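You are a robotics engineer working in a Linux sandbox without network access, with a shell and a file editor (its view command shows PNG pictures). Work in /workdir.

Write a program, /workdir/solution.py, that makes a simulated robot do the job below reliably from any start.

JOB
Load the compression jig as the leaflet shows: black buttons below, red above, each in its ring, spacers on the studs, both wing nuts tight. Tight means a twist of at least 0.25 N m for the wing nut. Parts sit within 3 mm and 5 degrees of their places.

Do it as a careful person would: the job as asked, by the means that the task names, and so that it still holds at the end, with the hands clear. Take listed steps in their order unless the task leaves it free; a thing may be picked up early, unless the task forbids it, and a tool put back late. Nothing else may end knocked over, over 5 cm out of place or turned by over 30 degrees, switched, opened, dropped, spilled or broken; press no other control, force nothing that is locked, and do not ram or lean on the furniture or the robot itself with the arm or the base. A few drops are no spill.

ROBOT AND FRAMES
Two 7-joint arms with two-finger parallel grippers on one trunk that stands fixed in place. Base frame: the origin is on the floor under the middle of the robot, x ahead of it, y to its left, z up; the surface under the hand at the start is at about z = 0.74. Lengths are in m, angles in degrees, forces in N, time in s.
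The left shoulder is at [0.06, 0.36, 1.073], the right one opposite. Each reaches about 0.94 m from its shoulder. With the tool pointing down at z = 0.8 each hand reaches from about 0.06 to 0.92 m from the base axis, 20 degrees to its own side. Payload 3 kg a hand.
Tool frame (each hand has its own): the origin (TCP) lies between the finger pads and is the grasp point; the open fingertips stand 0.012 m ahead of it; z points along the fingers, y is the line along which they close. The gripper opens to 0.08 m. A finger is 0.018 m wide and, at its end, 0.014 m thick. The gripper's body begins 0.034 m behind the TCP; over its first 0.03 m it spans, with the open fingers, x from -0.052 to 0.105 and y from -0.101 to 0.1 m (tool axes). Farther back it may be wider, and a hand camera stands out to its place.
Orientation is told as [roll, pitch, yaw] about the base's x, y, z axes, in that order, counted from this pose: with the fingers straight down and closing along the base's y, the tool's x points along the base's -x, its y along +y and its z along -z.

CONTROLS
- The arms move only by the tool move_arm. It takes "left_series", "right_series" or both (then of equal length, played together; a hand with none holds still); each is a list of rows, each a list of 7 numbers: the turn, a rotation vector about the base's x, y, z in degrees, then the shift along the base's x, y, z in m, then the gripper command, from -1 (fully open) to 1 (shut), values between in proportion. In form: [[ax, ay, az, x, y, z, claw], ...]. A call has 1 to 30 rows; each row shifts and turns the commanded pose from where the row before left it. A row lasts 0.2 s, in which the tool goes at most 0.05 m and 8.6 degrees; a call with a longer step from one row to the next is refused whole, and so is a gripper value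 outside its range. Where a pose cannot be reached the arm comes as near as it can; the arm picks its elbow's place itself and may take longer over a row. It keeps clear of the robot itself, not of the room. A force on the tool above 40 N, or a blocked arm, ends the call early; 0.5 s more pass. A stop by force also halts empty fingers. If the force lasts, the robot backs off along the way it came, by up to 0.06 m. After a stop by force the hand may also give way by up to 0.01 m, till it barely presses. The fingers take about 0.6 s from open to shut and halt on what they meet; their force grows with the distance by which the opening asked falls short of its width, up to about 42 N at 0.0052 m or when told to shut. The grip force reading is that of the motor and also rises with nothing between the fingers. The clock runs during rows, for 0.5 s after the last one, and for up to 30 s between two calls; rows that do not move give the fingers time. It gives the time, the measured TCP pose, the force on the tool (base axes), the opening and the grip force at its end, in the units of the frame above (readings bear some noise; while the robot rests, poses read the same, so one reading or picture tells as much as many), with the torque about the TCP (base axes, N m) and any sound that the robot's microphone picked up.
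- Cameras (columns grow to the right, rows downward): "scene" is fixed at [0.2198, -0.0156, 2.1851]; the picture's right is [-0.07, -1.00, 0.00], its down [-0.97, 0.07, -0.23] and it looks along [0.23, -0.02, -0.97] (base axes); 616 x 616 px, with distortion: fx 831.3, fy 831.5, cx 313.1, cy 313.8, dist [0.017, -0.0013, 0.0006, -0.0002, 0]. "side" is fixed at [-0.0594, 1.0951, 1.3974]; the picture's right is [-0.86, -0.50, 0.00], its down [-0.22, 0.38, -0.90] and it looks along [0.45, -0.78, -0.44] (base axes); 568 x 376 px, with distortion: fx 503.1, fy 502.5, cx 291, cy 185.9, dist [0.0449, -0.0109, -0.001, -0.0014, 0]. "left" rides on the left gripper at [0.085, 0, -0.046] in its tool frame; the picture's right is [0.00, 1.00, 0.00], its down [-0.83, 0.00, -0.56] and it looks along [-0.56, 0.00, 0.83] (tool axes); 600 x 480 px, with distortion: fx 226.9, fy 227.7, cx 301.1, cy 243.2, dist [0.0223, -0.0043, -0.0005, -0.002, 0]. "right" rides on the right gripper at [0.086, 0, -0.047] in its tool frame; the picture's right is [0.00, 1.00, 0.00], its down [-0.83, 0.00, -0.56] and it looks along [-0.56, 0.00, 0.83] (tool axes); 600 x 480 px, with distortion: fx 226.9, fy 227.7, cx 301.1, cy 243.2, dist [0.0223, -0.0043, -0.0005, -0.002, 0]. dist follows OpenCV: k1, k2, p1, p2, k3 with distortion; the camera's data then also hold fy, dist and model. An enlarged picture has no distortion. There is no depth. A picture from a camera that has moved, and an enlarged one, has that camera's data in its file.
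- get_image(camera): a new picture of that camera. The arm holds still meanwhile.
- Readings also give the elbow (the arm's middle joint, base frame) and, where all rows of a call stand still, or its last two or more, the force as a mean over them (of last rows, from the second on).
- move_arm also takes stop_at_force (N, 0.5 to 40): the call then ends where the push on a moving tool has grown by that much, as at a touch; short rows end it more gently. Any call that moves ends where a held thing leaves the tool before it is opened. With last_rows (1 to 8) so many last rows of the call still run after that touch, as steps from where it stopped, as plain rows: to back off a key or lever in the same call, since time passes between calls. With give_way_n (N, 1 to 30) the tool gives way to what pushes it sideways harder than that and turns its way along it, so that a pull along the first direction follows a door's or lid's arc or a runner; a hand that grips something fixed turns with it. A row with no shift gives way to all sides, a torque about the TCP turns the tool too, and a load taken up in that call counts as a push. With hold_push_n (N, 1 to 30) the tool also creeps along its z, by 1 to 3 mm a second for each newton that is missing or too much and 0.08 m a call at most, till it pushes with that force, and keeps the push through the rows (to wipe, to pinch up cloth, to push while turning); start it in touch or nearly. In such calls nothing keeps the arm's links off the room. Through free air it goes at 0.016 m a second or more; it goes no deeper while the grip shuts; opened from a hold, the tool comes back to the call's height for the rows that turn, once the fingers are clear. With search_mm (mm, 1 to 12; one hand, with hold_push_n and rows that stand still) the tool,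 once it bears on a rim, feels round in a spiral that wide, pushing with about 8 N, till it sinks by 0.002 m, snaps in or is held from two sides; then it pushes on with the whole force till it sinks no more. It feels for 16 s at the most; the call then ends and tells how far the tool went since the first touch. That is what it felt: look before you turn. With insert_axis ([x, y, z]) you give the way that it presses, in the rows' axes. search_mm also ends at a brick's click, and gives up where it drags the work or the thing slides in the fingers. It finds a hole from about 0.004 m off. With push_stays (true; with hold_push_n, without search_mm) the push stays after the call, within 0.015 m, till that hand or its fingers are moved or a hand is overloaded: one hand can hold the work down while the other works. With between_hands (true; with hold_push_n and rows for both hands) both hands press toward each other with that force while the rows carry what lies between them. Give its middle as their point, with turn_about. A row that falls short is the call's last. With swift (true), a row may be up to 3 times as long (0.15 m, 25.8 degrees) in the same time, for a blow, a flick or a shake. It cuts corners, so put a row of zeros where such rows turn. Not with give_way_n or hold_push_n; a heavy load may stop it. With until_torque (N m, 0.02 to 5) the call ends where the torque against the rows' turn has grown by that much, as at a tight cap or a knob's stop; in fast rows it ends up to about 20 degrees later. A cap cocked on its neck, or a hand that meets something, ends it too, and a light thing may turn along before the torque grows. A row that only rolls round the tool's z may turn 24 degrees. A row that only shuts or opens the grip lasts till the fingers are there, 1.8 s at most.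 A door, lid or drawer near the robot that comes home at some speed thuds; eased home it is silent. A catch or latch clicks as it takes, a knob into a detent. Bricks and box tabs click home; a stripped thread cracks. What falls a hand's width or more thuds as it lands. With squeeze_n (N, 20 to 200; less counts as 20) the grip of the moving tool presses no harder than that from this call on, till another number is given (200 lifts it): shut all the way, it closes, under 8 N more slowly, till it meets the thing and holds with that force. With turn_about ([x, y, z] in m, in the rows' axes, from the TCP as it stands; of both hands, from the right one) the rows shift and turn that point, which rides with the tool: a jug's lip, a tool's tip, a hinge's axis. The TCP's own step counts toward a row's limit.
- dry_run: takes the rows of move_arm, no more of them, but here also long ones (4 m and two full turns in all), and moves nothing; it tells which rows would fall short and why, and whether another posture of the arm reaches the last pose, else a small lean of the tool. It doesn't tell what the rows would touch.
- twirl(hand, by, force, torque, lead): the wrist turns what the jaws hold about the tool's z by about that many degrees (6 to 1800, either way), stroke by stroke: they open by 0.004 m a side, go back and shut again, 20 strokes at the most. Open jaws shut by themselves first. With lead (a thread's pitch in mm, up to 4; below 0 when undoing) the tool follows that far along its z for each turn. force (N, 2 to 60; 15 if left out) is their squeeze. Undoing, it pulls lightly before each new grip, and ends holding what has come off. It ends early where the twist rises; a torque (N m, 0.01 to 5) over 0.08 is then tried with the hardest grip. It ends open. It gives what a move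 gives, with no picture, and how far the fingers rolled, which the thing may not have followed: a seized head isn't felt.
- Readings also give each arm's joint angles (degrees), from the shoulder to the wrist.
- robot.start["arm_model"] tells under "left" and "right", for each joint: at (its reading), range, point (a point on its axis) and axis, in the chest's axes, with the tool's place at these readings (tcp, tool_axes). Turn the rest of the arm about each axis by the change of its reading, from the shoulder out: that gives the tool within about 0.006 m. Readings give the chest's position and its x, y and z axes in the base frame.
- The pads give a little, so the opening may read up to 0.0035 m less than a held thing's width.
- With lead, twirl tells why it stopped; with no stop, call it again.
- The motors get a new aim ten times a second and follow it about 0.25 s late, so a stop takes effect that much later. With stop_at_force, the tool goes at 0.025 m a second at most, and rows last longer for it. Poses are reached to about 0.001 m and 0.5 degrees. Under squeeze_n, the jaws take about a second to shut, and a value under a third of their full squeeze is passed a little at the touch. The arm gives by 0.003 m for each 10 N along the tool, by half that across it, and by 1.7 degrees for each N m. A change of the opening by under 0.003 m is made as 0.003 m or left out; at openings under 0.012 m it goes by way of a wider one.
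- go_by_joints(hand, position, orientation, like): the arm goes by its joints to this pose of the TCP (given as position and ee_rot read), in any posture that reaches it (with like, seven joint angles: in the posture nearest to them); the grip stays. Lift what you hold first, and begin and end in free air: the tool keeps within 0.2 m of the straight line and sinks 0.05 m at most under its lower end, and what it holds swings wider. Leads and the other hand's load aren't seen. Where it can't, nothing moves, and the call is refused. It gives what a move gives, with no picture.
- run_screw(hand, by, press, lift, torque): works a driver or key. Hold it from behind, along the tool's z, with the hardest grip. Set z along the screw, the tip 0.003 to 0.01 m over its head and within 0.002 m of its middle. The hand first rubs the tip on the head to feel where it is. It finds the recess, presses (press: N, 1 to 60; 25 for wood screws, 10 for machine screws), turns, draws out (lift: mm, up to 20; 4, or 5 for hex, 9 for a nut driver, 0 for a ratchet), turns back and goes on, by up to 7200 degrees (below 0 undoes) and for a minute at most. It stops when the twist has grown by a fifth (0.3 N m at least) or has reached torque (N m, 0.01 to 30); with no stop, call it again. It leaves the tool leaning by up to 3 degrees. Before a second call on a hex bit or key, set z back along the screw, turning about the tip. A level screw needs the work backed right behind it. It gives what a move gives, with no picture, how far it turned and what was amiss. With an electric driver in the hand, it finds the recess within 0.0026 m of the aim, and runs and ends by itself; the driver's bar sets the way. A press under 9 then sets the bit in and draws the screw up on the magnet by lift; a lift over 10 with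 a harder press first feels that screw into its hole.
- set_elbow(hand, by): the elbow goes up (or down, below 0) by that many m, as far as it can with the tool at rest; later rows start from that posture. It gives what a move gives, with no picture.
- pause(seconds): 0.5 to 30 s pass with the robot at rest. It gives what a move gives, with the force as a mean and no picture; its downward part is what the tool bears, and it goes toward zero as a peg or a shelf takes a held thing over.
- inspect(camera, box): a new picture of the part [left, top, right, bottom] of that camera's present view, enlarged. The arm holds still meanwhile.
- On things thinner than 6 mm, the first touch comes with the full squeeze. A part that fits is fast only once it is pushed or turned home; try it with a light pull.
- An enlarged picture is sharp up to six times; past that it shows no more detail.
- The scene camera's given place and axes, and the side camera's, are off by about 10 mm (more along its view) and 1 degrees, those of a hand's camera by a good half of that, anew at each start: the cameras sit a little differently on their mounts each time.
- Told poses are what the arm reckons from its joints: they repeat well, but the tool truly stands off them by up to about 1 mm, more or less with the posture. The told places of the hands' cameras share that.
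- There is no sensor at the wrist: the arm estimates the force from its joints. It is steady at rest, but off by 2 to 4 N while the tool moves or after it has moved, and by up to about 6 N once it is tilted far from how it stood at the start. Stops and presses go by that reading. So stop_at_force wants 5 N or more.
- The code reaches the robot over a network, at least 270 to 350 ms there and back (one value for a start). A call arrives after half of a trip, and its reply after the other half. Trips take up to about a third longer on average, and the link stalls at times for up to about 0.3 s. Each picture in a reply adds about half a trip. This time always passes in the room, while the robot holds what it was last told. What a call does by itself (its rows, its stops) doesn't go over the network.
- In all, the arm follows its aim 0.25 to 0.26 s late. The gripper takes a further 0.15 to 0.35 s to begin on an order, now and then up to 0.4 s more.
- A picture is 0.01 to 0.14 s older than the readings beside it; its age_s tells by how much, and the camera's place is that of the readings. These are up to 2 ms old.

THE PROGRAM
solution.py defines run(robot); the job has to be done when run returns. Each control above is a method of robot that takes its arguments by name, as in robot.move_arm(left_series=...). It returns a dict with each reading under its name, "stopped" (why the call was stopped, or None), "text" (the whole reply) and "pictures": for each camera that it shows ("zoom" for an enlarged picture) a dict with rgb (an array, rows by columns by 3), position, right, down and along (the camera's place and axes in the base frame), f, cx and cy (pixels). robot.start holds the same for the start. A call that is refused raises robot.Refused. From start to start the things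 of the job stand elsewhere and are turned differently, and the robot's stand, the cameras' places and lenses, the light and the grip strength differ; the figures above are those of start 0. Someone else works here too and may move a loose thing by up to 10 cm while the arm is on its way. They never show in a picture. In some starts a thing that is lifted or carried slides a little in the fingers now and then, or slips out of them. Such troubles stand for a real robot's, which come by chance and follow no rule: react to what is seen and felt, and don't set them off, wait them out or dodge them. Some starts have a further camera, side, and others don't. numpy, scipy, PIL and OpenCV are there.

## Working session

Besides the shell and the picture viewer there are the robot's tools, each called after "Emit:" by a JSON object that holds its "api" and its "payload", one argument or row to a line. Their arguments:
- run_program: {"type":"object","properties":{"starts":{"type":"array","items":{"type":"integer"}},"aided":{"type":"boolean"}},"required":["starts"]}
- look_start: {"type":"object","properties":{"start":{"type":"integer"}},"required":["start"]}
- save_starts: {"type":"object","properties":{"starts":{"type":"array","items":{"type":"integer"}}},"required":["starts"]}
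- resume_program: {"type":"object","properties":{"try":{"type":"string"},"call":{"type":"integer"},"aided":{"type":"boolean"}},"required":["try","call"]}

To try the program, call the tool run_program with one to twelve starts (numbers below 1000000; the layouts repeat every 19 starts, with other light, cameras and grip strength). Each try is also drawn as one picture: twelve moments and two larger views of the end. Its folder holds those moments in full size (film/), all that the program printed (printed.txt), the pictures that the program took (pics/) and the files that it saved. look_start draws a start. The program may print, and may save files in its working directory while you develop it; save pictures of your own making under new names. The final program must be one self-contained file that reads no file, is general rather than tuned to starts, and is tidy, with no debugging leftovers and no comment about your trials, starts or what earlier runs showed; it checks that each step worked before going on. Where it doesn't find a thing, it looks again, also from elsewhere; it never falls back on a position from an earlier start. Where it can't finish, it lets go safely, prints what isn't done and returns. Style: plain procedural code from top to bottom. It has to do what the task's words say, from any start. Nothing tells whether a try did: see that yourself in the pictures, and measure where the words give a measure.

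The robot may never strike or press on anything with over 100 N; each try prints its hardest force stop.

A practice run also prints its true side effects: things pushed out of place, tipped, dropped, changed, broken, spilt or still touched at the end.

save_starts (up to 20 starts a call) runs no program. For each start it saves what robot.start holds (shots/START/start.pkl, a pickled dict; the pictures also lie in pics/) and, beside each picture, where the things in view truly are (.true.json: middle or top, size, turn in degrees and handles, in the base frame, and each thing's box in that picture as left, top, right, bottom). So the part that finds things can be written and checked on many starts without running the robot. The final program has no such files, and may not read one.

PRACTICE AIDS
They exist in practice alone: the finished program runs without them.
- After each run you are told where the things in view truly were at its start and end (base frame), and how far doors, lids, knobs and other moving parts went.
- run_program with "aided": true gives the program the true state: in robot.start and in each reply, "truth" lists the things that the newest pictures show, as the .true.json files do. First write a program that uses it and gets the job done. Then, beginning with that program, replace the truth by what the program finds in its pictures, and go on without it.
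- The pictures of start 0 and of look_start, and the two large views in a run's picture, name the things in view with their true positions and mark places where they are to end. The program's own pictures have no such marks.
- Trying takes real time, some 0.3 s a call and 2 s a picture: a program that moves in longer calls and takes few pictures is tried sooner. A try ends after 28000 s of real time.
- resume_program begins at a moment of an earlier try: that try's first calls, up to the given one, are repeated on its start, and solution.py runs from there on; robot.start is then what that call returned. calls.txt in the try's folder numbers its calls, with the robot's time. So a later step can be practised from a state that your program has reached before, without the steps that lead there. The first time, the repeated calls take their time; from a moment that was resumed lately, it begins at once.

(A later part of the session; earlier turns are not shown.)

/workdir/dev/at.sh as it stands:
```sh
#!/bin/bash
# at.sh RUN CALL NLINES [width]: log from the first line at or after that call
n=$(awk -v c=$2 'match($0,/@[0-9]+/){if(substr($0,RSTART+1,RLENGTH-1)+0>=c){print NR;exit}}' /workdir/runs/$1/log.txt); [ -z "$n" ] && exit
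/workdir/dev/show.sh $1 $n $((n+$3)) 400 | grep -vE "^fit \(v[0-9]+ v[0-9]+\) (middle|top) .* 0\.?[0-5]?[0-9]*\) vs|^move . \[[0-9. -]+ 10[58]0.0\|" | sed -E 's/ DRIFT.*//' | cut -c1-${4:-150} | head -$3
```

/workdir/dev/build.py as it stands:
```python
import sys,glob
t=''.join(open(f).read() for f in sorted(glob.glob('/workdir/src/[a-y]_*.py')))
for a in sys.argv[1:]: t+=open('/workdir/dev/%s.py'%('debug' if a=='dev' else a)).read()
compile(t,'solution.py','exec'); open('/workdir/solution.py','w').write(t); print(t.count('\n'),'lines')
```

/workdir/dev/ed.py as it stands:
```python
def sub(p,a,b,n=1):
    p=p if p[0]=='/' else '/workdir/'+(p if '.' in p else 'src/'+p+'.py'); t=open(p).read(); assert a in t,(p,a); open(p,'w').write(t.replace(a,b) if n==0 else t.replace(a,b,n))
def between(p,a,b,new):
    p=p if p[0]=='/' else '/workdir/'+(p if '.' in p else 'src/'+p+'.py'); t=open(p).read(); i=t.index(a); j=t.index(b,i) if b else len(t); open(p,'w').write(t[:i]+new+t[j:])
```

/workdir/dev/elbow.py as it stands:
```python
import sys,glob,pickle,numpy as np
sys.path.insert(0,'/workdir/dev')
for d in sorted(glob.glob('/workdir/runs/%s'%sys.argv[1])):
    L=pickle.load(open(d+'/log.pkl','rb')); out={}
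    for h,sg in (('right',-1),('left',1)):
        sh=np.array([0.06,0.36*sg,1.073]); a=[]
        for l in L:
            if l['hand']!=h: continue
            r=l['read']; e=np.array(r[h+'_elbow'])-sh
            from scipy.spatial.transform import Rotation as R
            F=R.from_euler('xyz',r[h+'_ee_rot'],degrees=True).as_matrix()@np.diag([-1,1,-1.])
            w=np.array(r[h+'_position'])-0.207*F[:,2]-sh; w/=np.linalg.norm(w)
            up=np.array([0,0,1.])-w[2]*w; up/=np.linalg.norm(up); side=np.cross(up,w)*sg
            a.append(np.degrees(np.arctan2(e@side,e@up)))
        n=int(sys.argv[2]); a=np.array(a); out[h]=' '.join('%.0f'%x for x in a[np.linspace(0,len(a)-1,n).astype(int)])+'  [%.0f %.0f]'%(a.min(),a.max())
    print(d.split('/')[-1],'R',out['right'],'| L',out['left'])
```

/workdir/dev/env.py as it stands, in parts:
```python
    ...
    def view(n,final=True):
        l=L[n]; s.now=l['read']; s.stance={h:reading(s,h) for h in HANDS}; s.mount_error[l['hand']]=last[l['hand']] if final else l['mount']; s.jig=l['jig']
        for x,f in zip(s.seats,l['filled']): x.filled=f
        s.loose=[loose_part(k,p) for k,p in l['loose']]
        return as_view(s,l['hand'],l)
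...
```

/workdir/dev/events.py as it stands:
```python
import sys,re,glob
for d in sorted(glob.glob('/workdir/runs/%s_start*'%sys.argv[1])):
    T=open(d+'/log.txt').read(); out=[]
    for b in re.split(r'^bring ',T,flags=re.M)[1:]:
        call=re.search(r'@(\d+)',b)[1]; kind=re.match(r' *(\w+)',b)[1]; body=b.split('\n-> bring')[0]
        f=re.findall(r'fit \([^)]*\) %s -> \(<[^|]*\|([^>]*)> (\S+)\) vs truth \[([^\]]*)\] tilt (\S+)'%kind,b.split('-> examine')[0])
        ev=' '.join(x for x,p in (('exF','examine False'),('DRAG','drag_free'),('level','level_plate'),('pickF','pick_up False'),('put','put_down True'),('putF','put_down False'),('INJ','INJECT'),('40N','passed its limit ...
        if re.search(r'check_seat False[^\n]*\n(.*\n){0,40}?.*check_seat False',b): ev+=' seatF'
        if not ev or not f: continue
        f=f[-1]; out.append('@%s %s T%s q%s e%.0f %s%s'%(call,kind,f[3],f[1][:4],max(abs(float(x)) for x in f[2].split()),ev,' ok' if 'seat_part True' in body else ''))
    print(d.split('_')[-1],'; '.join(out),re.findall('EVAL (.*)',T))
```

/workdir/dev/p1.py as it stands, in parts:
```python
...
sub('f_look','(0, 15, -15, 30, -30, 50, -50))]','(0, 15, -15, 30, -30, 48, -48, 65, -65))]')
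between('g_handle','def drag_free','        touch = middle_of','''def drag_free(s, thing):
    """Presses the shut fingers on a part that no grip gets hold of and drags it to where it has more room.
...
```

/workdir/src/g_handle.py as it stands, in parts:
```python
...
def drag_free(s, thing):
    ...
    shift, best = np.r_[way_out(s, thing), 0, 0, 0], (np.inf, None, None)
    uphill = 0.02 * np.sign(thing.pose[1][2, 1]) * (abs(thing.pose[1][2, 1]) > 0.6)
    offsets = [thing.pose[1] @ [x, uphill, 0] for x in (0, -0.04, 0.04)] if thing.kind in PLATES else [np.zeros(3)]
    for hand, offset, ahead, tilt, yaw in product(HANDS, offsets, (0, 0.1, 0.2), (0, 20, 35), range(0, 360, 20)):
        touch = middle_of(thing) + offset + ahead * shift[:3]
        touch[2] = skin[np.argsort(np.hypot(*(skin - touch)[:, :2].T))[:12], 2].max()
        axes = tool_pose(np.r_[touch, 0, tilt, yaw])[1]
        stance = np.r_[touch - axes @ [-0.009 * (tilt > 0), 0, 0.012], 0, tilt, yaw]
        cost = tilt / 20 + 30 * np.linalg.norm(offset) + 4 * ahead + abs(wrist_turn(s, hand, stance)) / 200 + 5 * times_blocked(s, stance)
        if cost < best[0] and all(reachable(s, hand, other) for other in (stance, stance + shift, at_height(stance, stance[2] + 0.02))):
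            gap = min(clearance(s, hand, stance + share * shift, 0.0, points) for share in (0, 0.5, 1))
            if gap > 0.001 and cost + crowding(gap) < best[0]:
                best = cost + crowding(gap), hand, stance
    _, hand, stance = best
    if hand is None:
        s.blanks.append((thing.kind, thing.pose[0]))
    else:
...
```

```bash
cd /workdir; grep -A9 "drag_free  top" runs/036_start28/log.txt | grep -E "^ *move.*stop_at" | sed -E 's/^ +//; s/the force on the tool (changed by as much as w|passed its limit at 40)//; s/ DRIFT.*//; s/step=\S+ //' | cut -c1-200
```

```text
move l [463.5 -244.3 789.3|0.0 20.0 240.0] stop_at_force=6-> STOP30  off 0.3 0.2 -0.7|0.2 at [463.2 -244.5 790.0|0.1 20.2 -119.8] w0.0 F[-1.2, 1.2, 1.0] M0.04
move l [493.5 -192.4 786.4|0.0 20.0 240.0] stop_at_force=20-> None off 0.1 0.1 -1.3|0.2 at [493.4 -192.5 787.7|0.1 20.2 -119.9] w0.0 F[1.0, 0.8, 1.0] M0.17
move r [464.1 -242.6 781.9|0.0 0.0 60.0] stop_at_force=6-> STOP21  off -0.6 0.1 -9.3|0.2 at [464.7 -242.7 791.2|-0.2 -0.2 60.0] w0.0 F[-0.2, -1.0, 3.3] M-0.12
move r [494.1 -190.6 788.2|0.0 0.0 60.0] stop_at_force=20-> None off -0.2 0.1 -0.2|0.2 at [494.3 -190.7 788.4|0.2 0.0 59.9] w0.0 F[-2.2, -1.5, 0.5] M-0.12
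move l [464.3 -243.0 782.3|0.0 0.0 240.0] stop_at_force=6-> STOP23  off -1.4 -0.7 -7.7|0.3 at [465.7 -242.3 790.0|0.3 -0.1 -119.9] w0.0 F[0.9, 1.7, -0.7] M-0.05
move l [494.3 -191.1 787.0|0.0 0.0 240.0] stop_at_force=20-> None off 0.6 0.3 0.5|0.4 at [493.7 -191.4 786.5|-0.1 -0.4 -119.9] w0.0 F[0.1, 0.7, -0.8] M-0.04
move l [466.4 -239.4 784.4|0.0 20.0 240.0] stop_at_force=6-> None off 0.1 0.2 0.0|0.2 at [466.3 -239.6 784.4|-0.2 20.1 -119.8] w0.0 F[-0.8, -0.6, 0.5] M0.12
move r [458.1 -253.7 786.9|0.0 0.0 60.0] stop_at_force=6-> STOP24  off 0.1 0.0 -8.5|0.2 at [458.0 -253.7 795.4|-0.2 -0.1 60.0] w0.0 F[-0.2, -0.6, 2.2] M-0.05
move r [488.1 -201.7 792.4|0.0 0.0 60.0] stop_at_force=20-> None off -0.5 -0.5 0.3|0.2 at [488.6 -201.2 792.1|-0.2 0.0 60.0] w0.0 F[-1.3, -0.9, 1.7] M-0.06
move r [470.2 -232.3 768.7|0.0 0.0 60.0] stop_at_force=6-> STOP26  off -0.3 -0.3 -5.7|0.0 at [470.5 -232.0 774.4|0.0 0.0 60.0] w0.0 F[-1.9, 0.6, 1.9] M-0.09
move r [500.2 -180.4 771.4|0.0 0.0 60.0] stop_at_force=20-> STOP4   off 27.9 49.4 -1.9|0.2 at [472.3 -229.8 773.3|-0.2 0.0 59.9] w0.0 F[-2.7, -1.0, 1.1] M-0.1
move l [471.3 -230.5 767.8|0.0 0.0 240.0] stop_at_force=6-> STOP25  off -0.3 0.2 -6.2|0.2 at [471.6 -230.7 774.0|-0.1 0.1 -119.8] w0.0 F[-1.7, -0.6, 2.0] M0.04
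move l [501.3 -178.6 771.0|0.0 0.0 240.0] stop_at_force=20-> None off -0.5 0.0 -0.2|0.2 at [501.8 -178.6 771.2|-0.1 0.1 -119.8] w0.0 F[-2.4, 1.4, -0.1] M0.03
move r [473.9 -226.3 752.0|0.0 0.0 60.0] stop_at_force=6-> STOP24  off -0.5 0.0 -8.3|0.1 at [474.4 -226.3 760.3|-0.1 -0.1 60.0] w0.0 F[-1.7, -0.8, 2.1] M-0.06
move r [503.9 -174.3 757.3|0.0 0.0 60.0] stop_at_force=20-> STOP10   off 17.1 30.4 -2.9|0.1 at [486.8 -204.7 760.2|-0.1 0.0 60.1] w0.0 F[-0.1, -2.5, 3.7] M-0.07
```

```bash
cd /workdir; python3 - <<'E'
import sys; sys.path.insert(0,'/workdir/dev')
from ed import *
sub('g_handle','30 * np.linalg.norm(offset) + 4 * ahead +','30 * np.linalg.norm(offset) + (40 if uphill else 4) * ahead +')
E
python3 dev/build.py dev; cp -r src src_bak_ctx8b
```

```text
1658 lines
```

Emit:
{"api": "run_program", "payload": {
  "starts": [39,40,44,45,50,52,55,53],
  "aided": true
}}

```text
start 39: the program ran to its end; ended at 1240 s after 593 calls; force stops 0; side effects: none; picture: runs/037_start39/film.png
truly, at the start (base frame, m): compression jig middle [0.642, 0.038, 0.776], turned -1.0 degrees; spacer ring middle [0.768, 0.348, 0.745], turned 55.0 degrees; spacer ring middle [0.685, 0.293, 0.745], turned -141.0 degrees; rubber button middle [0.735, -0.187, 0.746], turned 22.0 degrees; rubber button middle [0.712, -0.131, 0.746], turned 56.0 degrees; rubber button middle [0.724, -0.464, 0.746], turned -52.0 degrees; middle plate middle [0.768, 0.211, 0.758], turned -106.0 degrees; spacer ring middle [0.878, 0.436, 0.745], turned 120.0 degrees; spacer ring middle [0.612, 0.355, 0.745], turned -124.0 degrees; rubber button middle [0.64, -0.278, 0.746], turned -111.0 degrees; rubber button middle [0.768, -0.097, 0.746], turned -54.0 degrees; rubber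 button middle [0.859, 0.055, 0.746], turned -73.0 degrees; top plate middle [0.844, 0.189, 0.758], turned -106.0 degrees; wing nut middle [0.84, -0.333, 0.75], turned 64.0 degrees; wing nut middle [0.834, -0.106, 0.75], turned -15.0 degrees; plate rest middle [0.806, 0.2, 0.747], turned -106.0 degrees
truly, at the end (base frame, m): compression jig middle [0.637, 0.035, 0.776], turned -4.0 degrees; spacer ring middle [0.704, 0.03, 0.763], turned 51.0 degrees; spacer ring middle [0.57, 0.04, 0.783], turned -111.0 degrees; rubber button middle [0.603, 0.036, 0.764], turned -7.0 degrees; rubber button middle [0.638, 0.034, 0.764], turned -22.0 degrees; rubber button middle [0.673, 0.032, 0.764], turned -103.0 degrees; middle plate middle [0.637, 0.035, 0.774], turned -4.0 degrees; spacer ring middle [0.704, 0.029, 0.783], turned 54.0 degrees; spacer ring middle [0.571, 0.039, 0.763], turned -157.0 degrees; rubber button middle [0.673, 0.033, 0.784], turned -130.0 degrees; rubber button middle [0.637, 0.034, 0.784], turned -29.0 degrees; rubber button middle [0.603, 0.037, 0.784], turned -112.0 degrees; top plate middle [0.638, 0.035, 0.794], turned -4.0 degrees; wing nut middle [0.704, 0.03, 0.809], turned -155.0 degrees; wing nut middle [0.57, 0.039, 0.809], turned 65.0 degrees
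The jig is loaded and both wing nuts are tight.

start 40: the program ran to its end; ended at 1047 s after 508 calls; force stops 0; side effects: none; picture: runs/037_start40/film.png
truly, at the start (base frame, m): compression jig middle [0.6, 0.024, 0.776], turned 179.0 degrees; spacer ring middle [0.619, 0.257, 0.745], turned 99.0 degrees; spacer ring middle [0.741, 0.394, 0.745], turned 64.0 degrees; rubber button middle [0.701, -0.394, 0.746], turned -57.0 degrees; rubber button middle [0.509, -0.088, 0.746], turned 81.0 degrees; rubber button middle [0.777, 0.023, 0.746], turned -170.0 degrees; middle plate middle [0.719, 0.207, 0.758], turned -94.0 degrees; spacer ring middle [0.883, 0.13, 0.745], turned 17.0 degrees; spacer ring middle [0.659, 0.34, 0.745], turned 154.0 degrees; rubber button middle [0.623, 0.176, 0.746], turned -143.0 degrees; rubber button middle [0.592, -0.085, 0.746], turned -84.0 degrees; rubber button middle [0.533, -0.379, 0.746], turned 23.0 degrees; top plate middle [0.799, 0.201, 0.758], turned -94.0 degrees; wing nut middle [0.733, -0.123, 0.75], turned -170.0 degrees; wing nut middle [0.84, -0.225, 0.75], turned -159.0 degrees; plate rest middle [0.759, 0.204, 0.747], turned -94.0 degrees
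truly, at the end (base frame, m): compression jig middle [0.6, 0.024, 0.776], turned 178.0 degrees; spacer ring middle [0.533, 0.027, 0.763], turned 71.0 degrees; spacer ring middle [0.666, 0.021, 0.783], turned 46.0 degrees; rubber button middle [0.635, 0.022, 0.764], turned -73.0 degrees; rubber button middle [0.6, 0.025, 0.764], turned 124.0 degrees; rubber button middle [0.565, 0.025, 0.764], turned -127.0 degrees; middle plate middle [0.6, 0.025, 0.774], turned -2.0 degrees; spacer ring middle [0.666, 0.021, 0.763], turned 148.0 degrees; spacer ring middle [0.532, 0.026, 0.783], turned 121.0 degrees; rubber button middle [0.565, 0.026, 0.784], turned 170.0 degrees; rubber button middle [0.601, 0.024, 0.784], turned -132.0 degrees; rubber button middle [0.635, 0.023, 0.784], turned 6.0 degrees; top plate middle [0.599, 0.024, 0.794], turned 179.0 degrees; wing nut middle [0.533, 0.026, 0.809], turned 25.0 degrees; wing nut middle [0.667, 0.021, 0.809], turned 112.0 degrees
The jig is loaded and both wing nuts are tight.

start 44: the program ran to its end; ended at 974 s after 462 calls; force stops 0; side effects: none; picture: runs/037_start44/film.png
truly, at the start (base frame, m): compression jig middle [0.547, -0.058, 0.776], turned -77.0 degrees; spacer ring middle [0.726, 0.055, 0.745], turned 59.0 degrees; spacer ring middle [0.464, 0.053, 0.745], turned -180.0 degrees; rubber button middle [0.633, -0.167, 0.746], turned 6.0 degrees; rubber button middle [0.624, -0.355, 0.746], turned -89.0 degrees; rubber button middle [0.354, -0.198, 0.746], turned -15.0 degrees; middle plate middle [0.552, 0.173, 0.758], turned -91.0 degrees; spacer ring middle [0.434, 0.261, 0.745], turned 40.0 degrees; spacer ring middle [0.759, 0.216, 0.745], turned 26.0 degrees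; rubber button middle [0.444, -0.352, 0.746], turned -73.0 degrees; rubber button middle [0.481, -0.262, 0.746], turned -82.0 degrees; rubber button middle [0.577, -0.392, 0.746], turned 180.0 degrees; top plate middle [0.632, 0.172, 0.758], turned -91.0 degrees; wing nut middle [0.57, -0.331, 0.75], turned -137.0 degrees; wing nut middle [0.582, -0.249, 0.75], turned 91.0 degrees; plate rest middle [0.592, 0.172, 0.747], turned -91.0 degrees
truly, at the end (base frame, m): compression jig middle [0.542, -0.06, 0.776], turned -74.0 degrees; spacer ring middle [0.523, 0.004, 0.763], turned 31.0 degrees; spacer ring middle [0.562, -0.124, 0.763], turned -177.0 degrees; rubber button middle [0.541, -0.061, 0.764], turned 6.0 degrees; rubber button middle [0.532, -0.026, 0.764], turned 18.0 degrees; rubber button middle [0.551, -0.093, 0.764], turned 17.0 degrees; middle plate middle [0.542, -0.059, 0.774], turned -73.0 degrees; spacer ring middle [0.523, 0.004, 0.783], turned 28.0 degrees; spacer ring middle [0.561, -0.124, 0.783], turned -1.0 degrees; rubber button middle [0.553, -0.093, 0.784], turned -12.0 degrees; rubber button middle [0.542, -0.06, 0.784], turned -50.0 degrees; rubber button middle [0.533, -0.026, 0.784], turned -133.0 degrees; top plate middle [0.543, -0.06, 0.794], turned -73.0 degrees; wing nut middle [0.523, 0.004, 0.809], turned 162.0 degrees; wing nut middle [0.561, -0.124, 0.809], turned -132.0 degrees
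The jig is loaded and both wing nuts are tight.

start 45: the program ran to its end; ended at 957 s after 475 calls; force stops 0; side effects: none; picture: runs/037_start45/film.png
truly, at the start (base frame, m): compression jig middle [0.659, -0.129, 0.776], turned -136.0 degrees; spacer ring middle [0.865, 0.04, 0.745], turned -63.0 degrees; spacer ring middle [0.685, 0.0, 0.745], turned 37.0 degrees; rubber button middle [0.494, -0.446, 0.746], turned 87.0 degrees; rubber button middle [0.756, -0.293, 0.746], turned -157.0 degrees; rubber button middle [0.711, -0.361, 0.746], turned -137.0 degrees; middle plate middle [0.715, 0.128, 0.758], turned -89.0 degrees; spacer ring middle [0.623, 0.057, 0.745], turned 165.0 degrees; spacer ring middle [0.649, 0.138, 0.745], turned -94.0 degrees; rubber button middle [0.845, -0.224, 0.746], turned 76.0 degrees; rubber button middle [0.737, 0.004, 0.746], turned -110.0 degrees; rubber button middle [0.798, -0.024, 0.746], turned 156.0 degrees; top plate middle [0.795, 0.129, 0.758], turned -89.0 degrees; wing nut middle [0.529, -0.261, 0.75], turned 95.0 degrees; wing nut middle [0.701, -0.487, 0.75], turned 38.0 degrees; plate rest middle [0.755, 0.129, 0.747], turned -89.0 degrees
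truly, at the end (base frame, m): compression jig middle [0.652, -0.128, 0.776], turned -134.0 degrees; spacer ring middle [0.698, -0.08, 0.783], turned -74.0 degrees; spacer ring middle [0.606, -0.176, 0.763], turned 52.0 degrees; rubber button middle [0.676, -0.103, 0.764], turned 118.0 degrees; rubber button middle [0.651, -0.128, 0.764], turned -140.0 degrees; rubber button middle [0.628, -0.153, 0.764], turned -122.0 degrees; middle plate middle [0.652, -0.128, 0.774], turned -134.0 degrees; spacer ring middle [0.698, -0.08, 0.763], turned 135.0 degrees; spacer ring middle [0.606, -0.176, 0.783], turned -123.0 degrees; rubber button middle [0.676, -0.102, 0.784], turned 63.0 degrees; rubber button middle [0.652, -0.128, 0.784], turned -123.0 degrees; rubber button middle [0.627, -0.154, 0.784], turned 142.0 degrees; top plate middle [0.651, -0.129, 0.794], turned -134.0 degrees; wing nut middle [0.605, -0.176, 0.809], turned 124.0 degrees; wing nut middle [0.698, -0.08, 0.809], turned 19.0 degrees
The jig is loaded and both wing nuts are tight.

start 50: the program ran to its end; ended at 1021 s after 510 calls; force stops 1, the hardest at 40 N; side effects: none; picture: runs/037_start50/film.png
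truly, at the start (base frame, m): compression jig middle [0.553, -0.128, 0.776], turned 41.0 degrees; spacer ring middle [0.676, -0.111, 0.745], turned 26.0 degrees; spacer ring middle [0.666, 0.246, 0.745], turned 43.0 degrees; rubber button middle [0.6, -0.405, 0.746], turned -76.0 degrees; rubber button middle [0.676, -0.249, 0.746], turned 54.0 degrees; rubber button middle [0.747, -0.023, 0.746], turned 112.0 degrees; middle plate middle [0.661, 0.116, 0.758], turned -81.0 degrees; spacer ring middle [0.732, 0.371, 0.745], turned -2.0 degrees; spacer ring middle [0.509, -0.013, 0.745], turned 166.0 degrees; rubber button middle [0.766, -0.174, 0.746], turned -152.0 degrees; rubber button middle [0.704, -0.177, 0.746], turned -160.0 degrees; rubber button middle [0.718, -0.343, 0.746], turned 59.0 degrees; top plate middle [0.74, 0.129, 0.758], turned -81.0 degrees; wing nut middle [0.934, -0.422, 0.75], turned 64.0 degrees; wing nut middle [0.565, -0.253, 0.75], turned 164.0 degrees; plate rest middle [0.701, 0.123, 0.747], turned -81.0 degrees
truly, at the end (base frame, m): compression jig middle [0.553, -0.128, 0.776], turned 40.0 degrees; spacer ring middle [0.604, -0.086, 0.763], turned 82.0 degrees; spacer ring middle [0.502, -0.171, 0.783], turned -37.0 degrees; rubber button middle [0.579, -0.106, 0.764], turned -51.0 degrees; rubber button middle [0.553, -0.128, 0.764], turned 50.0 degrees; rubber button middle [0.527, -0.151, 0.764], turned 91.0 degrees; middle plate middle [0.552, -0.129, 0.774], turned -140.0 degrees; spacer ring middle [0.603, -0.085, 0.783], turned -97.0 degrees; spacer ring middle [0.502, -0.172, 0.763], turned 130.0 degrees; rubber button middle [0.526, -0.151, 0.784], turned -142.0 degrees; rubber button middle [0.553, -0.128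, 0.784], turned -119.0 degrees; rubber button middle [0.58, -0.106, 0.784], turned 84.0 degrees; top plate middle [0.552, -0.129, 0.794], turned -140.0 degrees; wing nut middle [0.604, -0.085, 0.809], turned 170.0 degrees; wing nut middle [0.502, -0.172, 0.809], turned -27.0 degrees
The jig is loaded and both wing nuts are tight.

start 52: the program ran to its end; ended at 1101 s after 536 calls; force stops 0; side effects: none; picture: runs/037_start52/film.png
truly, at the start (base frame, m): compression jig middle [0.609, -0.181, 0.776], turned -178.0 degrees; spacer ring middle [0.86, 0.183, 0.745], turned 82.0 degrees; spacer ring middle [0.758, -0.024, 0.745], turned -60.0 degrees; rubber button middle [0.601, -0.332, 0.746], turned -145.0 degrees; rubber button middle [0.736, -0.253, 0.746], turned -166.0 degrees; rubber button middle [0.857, -0.1, 0.746], turned 172.0 degrees; middle plate middle [0.652, 0.136, 0.758], turned -92.0 degrees; spacer ring middle [0.493, 0.124, 0.745], turned 44.0 degrees; spacer ring middle [0.807, 0.357, 0.745], turned 6.0 degrees; rubber button middle [0.836, 0.107, 0.746], turned -112.0 degrees; rubber button middle [0.67, -0.385, 0.746], turned 42.0 degrees; rubber button middle [0.693, -0.044, 0.746], turned -177.0 degrees; top plate middle [0.732, 0.134, 0.758], turned -92.0 degrees; wing nut middle [0.753, -0.307, 0.75], turned 157.0 degrees; wing nut middle [0.672, -0.313, 0.75], turned 61.0 degrees; plate rest middle [0.692, 0.135, 0.747], turned -92.0 degrees
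truly, at the end (base frame, m): compression jig middle [0.604, -0.186, 0.776], turned 179.0 degrees; spacer ring middle [0.537, -0.185, 0.783], turned -100.0 degrees; spacer ring middle [0.537, -0.184, 0.763], turned -60.0 degrees; rubber button middle [0.57, -0.186, 0.764], turned 174.0 degrees; rubber button middle [0.603, -0.186, 0.764], turned 163.0 degrees; rubber button middle [0.639, -0.187, 0.764], turned 172.0 degrees; middle plate middle [0.603, -0.186, 0.774], turned 178.0 degrees; spacer ring middle [0.67, -0.187, 0.763], turned -2.0 degrees; spacer ring middle [0.67, -0.187, 0.783], turned 49.0 degrees; rubber button middle [0.639, -0.186, 0.784], turned -33.0 degrees; rubber button middle [0.569, -0.185, 0.784], turned -4.0 degrees; rubber button middle [0.603, -0.187, 0.784], turned 152.0 degrees; top plate middle [0.604, -0.186, 0.794], turned 179.0 degrees; wing nut middle [0.671, -0.187, 0.809], turned -58.0 degrees; wing nut middle [0.537, -0.185, 0.809], turned 149.0 degrees
The jig is loaded and both wing nuts are tight.

start 55: the program ran to its end; ended at 1187 s after 567 calls; force stops 0; side effects: none; picture: runs/037_start55/film.png
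truly, at the start (base frame, m): compression jig middle [0.622, -0.069, 0.776], turned -23.0 degrees; spacer ring middle [0.806, -0.038, 0.745], turned 169.0 degrees; spacer ring middle [0.549, 0.354, 0.745], turned -82.0 degrees; rubber button middle [0.607, -0.459, 0.746], turned -78.0 degrees; rubber button middle [0.877, -0.059, 0.746], turned 168.0 degrees; rubber button middle [0.713, -0.254, 0.746], turned 113.0 degrees; middle plate middle [0.707, 0.17, 0.758], turned -80.0 degrees; spacer ring middle [0.88, 0.093, 0.745], turned 164.0 degrees; spacer ring middle [0.567, 0.103, 0.745], turned 99.0 degrees; rubber button middle [0.807, -0.304, 0.746], turned 48.0 degrees; rubber button middle [0.772, -0.09, 0.746], turned 162.0 degrees; rubber button middle [0.791, -0.204, 0.746], turned 126.0 degrees; top plate middle [0.785, 0.184, 0.758], turned -80.0 degrees; wing nut middle [0.644, -0.281, 0.75], turned -59.0 degrees; wing nut middle [0.886, -0.258, 0.75], turned 96.0 degrees; plate rest middle [0.746, 0.177, 0.747], turned -80.0 degrees
truly, at the end (base frame, m): compression jig middle [0.623, -0.067, 0.776], turned -25.0 degrees; spacer ring middle [0.683, -0.096, 0.763], turned -156.0 degrees; spacer ring middle [0.562, -0.038, 0.783], turned -78.0 degrees; rubber button middle [0.591, -0.052, 0.764], turned 32.0 degrees; rubber button middle [0.654, -0.083, 0.764], turned -112.0 degrees; rubber button middle [0.623, -0.067, 0.764], turned 80.0 degrees; middle plate middle [0.623, -0.066, 0.774], turned -25.0 degrees; spacer ring middle [0.683, -0.096, 0.783], turned -147.0 degrees; spacer ring middle [0.563, -0.039, 0.763], turned 166.0 degrees; rubber button middle [0.592, -0.051, 0.784], turned 112.0 degrees; rubber button middle [0.624, -0.067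, 0.784], turned -74.0 degrees; rubber button middle [0.655, -0.082, 0.784], turned -170.0 degrees; top plate middle [0.623, -0.067, 0.794], turned -25.0 degrees; wing nut middle [0.683, -0.096, 0.809], turned 5.0 degrees; wing nut middle [0.562, -0.039, 0.809], turned 0.0 degrees
The jig is loaded and both wing nuts are tight.

start 53: the program ran to its end; ended at 995 s after 481 calls; force stops 0; side effects: none; picture: runs/037_start53/film.png
truly, at the start (base frame, m): compression jig middle [0.718, 0.0, 0.776], turned -90.0 degrees; spacer ring middle [0.635, -0.067, 0.745], turned 58.0 degrees; spacer ring middle [0.724, 0.388, 0.745], turned 139.0 degrees; rubber button middle [0.692, -0.214, 0.746], turned 111.0 degrees; rubber button middle [0.549, -0.282, 0.746], turned 29.0 degrees; rubber button middle [0.536, -0.362, 0.746], turned 81.0 degrees; middle plate middle [0.772, 0.23, 0.758], turned -66.0 degrees; spacer ring middle [0.639, 0.111, 0.745], turned -120.0 degrees; spacer ring middle [0.656, 0.259, 0.745], turned -95.0 degrees; rubber button middle [0.807, -0.075, 0.746], turned -49.0 degrees; rubber button middle [0.635, -0.182, 0.746], turned -54.0 degrees; rubber button middle [0.679, -0.385, 0.746], turned -133.0 degrees; top plate middle [0.846, 0.262, 0.758], turned -66.0 degrees; wing nut middle [0.571, -0.055, 0.75], turned -117.0 degrees; wing nut middle [0.818, -0.192, 0.75], turned -147.0 degrees; plate rest middle [0.809, 0.246, 0.747], turned -66.0 degrees
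truly, at the end (base frame, m): compression jig middle [0.714, -0.001, 0.776], turned -86.0 degrees; spacer ring middle [0.719, -0.067, 0.763], turned 137.0 degrees; spacer ring middle [0.71, 0.066, 0.783], turned 114.0 degrees; rubber button middle [0.714, -0.001, 0.764], turned -170.0 degrees; rubber button middle [0.716, -0.036, 0.764], turned 62.0 degrees; rubber button middle [0.712, 0.034, 0.764], turned 131.0 degrees; middle plate middle [0.714, -0.001, 0.774], turned -86.0 degrees; spacer ring middle [0.71, 0.066, 0.763], turned -147.0 degrees; spacer ring middle [0.719, -0.067, 0.783], turned -121.0 degrees; rubber button middle [0.714, -0.001, 0.784], turned -136.0 degrees; rubber button middle [0.717, -0.036, 0.784], turned -20.0 degrees; rubber button middle [0.712, 0.035, 0.784], turned -83.0 degrees; top plate middle [0.714, 0.0, 0.794], turned -86.0 degrees; wing nut middle [0.719, -0.068, 0.809], turned 62.0 degrees; wing nut middle [0.709, 0.066, 0.809], turned -176.0 degrees
The jig is loaded and both wing nuts are tight.
```

```bash
cd /workdir; cp -r src src_bak_run037; python3 dev/events.py 037; grep -h -B3 -A2 "passed its limit at 40 N" runs/037_start50/log.txt | sed -E 's/^ +//; s/ DRIFT.*//' | cut -c1-210; python3 dev/elbow.py '037_*' 1 | sed -E 's/ +/ /g' | tr '\n' ';'; grep -c ELBOW runs/037_*/log.txt | cut -d: -f2 | tr '\n' ' '; grep -h "SOUND" runs/037_*/log.txt | sed -E 's/^ +//' | sort | uniq -c
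```

```text
start39 @31 spacer T0 q0.77 e2 pickF; @39 spacer T0 q0.07 e67 exF; @120 black T0 q0.87 e0 slip carryF; @159 middle T0 q0.94 e2 lowF ok; @228 red T0 q0.92 e1 put carryF; @239 red T0 q0.93 e2 slip carryF; @314 nut T0 q0.73 e1 put carryF ['worst 1.7: 1.4 1.7 1.2 1.0 1.0 1.2 n-0.5 n-0.5']
start40 @32 spacer T0 q0.77 e2 pickF; @40 spacer T0 q0.22 e34 exF ['worst 1.6: 1.0 0.8 0.2 1.0 0.2 0.8 n-0.5 n-0.5']
start44  ['worst 1.7: 1.4 0.5 0.9 0.0 0.7 1.5 n-0.5 n-0.5']
start45 @135 spacer T0 q0.82 e2 put carryF ['worst 1.7: 1.0 0.4 0.4 0.0 0.9 1.1 n-0.5 n-0.5']
start50 @305 nut T0 q0.92 e1 pickF 40N; @312 nut T0 q0.91 e1 put carryF ['worst 1.7: 0.0 1.0 1.0 0.0 0.5 0.5 n-0.5 n-0.5']
start52 @182 red T0 q0.92 e0 slip carryF; @318 nut T0 q0.81 e2 slip carryF ['worst 1.6: 1.0 0.4 1.2 1.4 0.6 0.4 n-0.5 n-0.5']
start53  ['worst 1.4: 0.0 0.4 0.4 0.0 1.2 0.6 n-0.5 n-0.5']
start55 @60 black T0 q0.87 e1 pickF; @67 black T0 q0.13 e56 exF; @101 black T0 q0.91 e1 put carryF; @110 black T0 q0.89 e0  seatF ok; @131 black T0 q0.92 e0 put; @191 spacer T0 q0.8 e2 put carryF; @365 nut T0 q0.89 e0 put carryF ['worst 1.6: 0.0 0.3 1.4 1.0 1.4 0.3 n-0.5 n-0.5']
-> approach grip(right [935.1 -421.3 756.9|0.0 43.0 152.8] hold <-11.5 0.0 12.4|-137.0 -0.0 -90.0>)
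pick_up  nut<935.1 -421.3 740.0|-0.0 0.0 62.8> grip(right [935.1 -421.3 756.9|0.0 43.0 152.8] hold <-11.5 0.0 12.4|-137.0 -0.0 -90.0>)  @307
move r [935.1 -421.3 781.9|0.0 43.0 152.8] -> None off 0.3 0.3 -0.1|0.2
ODDSTOP @310 t620 stopped in row 2 (right hand): the force on the tool passed its limit at 40 N (the readings are from after the stop); the commanded pose is now the me [934.7 -421.9 755.9|-0.1 42.9 152.7] [450
move r [935.1 -421.3 756.9|0.0 43.0 152.8] stop_at_force=10-> STOP2 the force on the tool passed its limit at 40  off 0.4 0.6 1.0|0.1 at [934.7 -421.9 755.9|-0.1 42.9 152.7] w52.8 F[1.2, -0.7, 1.0] M-0.2
set_jaws  right 0.055 -> 0.0559 at [934.4 -421.8 755.9|-0.1 42.9 152.6] w55.9 F[0.7, -1.9, -0.2] M-0.13
037_start39 R -0 [-44 39] | L 0 [-9 37];037_start40 R 0 [-34 25] | L -1 [-8 23];037_start44 R -1 [-19 20] | L -1 [-12 19];037_start45 R -0 [-32 34] | L -1 [-26 17];037_start50 R 0 [-57 22] | L 1 [-19 31];037_start52 R -2 [-26 25] | L 0 [-14 20];037_start53 R -0 [-26 35] | L 0 [-30 31];037_start55 R 0 [-30 24] | L 0 [-23 26];2 2 3 3 4 2 0 4       2 SOUND ['thud']
```

```bash
cd /workdir && ls && wc -l src/* && diff -r src src_bak_run037 && echo same && cat dev/build.py
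```

```text
dev
pics
runs
shots
solution.py
src
src_bak_ctx5
src_bak_ctx6
src_bak_ctx7
src_bak_ctx8a
src_bak_ctx8b
src_bak_run037
start0
   22 src/a_head.py
  161 src/b_arm.py
  142 src/c_shapes.py
  180 src/d_fit.py
  137 src/e_find.py
  329 src/f_look.py
  376 src/g_handle.py
  136 src/h_nuts.py
   75 src/i_run.py
 1558 total
same
import sys,glob
t=''.join(open(f).read() for f in sorted(glob.glob('/workdir/src/[a-y]_*.py')))
for a in sys.argv[1:]: t+=open('/workdir/dev/%s.py'%('debug' if a=='dev' else a)).read()
compile(t,'solution.py','exec'); open('/workdir/solution.py','w').write(t); print(t.count('\n'),'lines')
```

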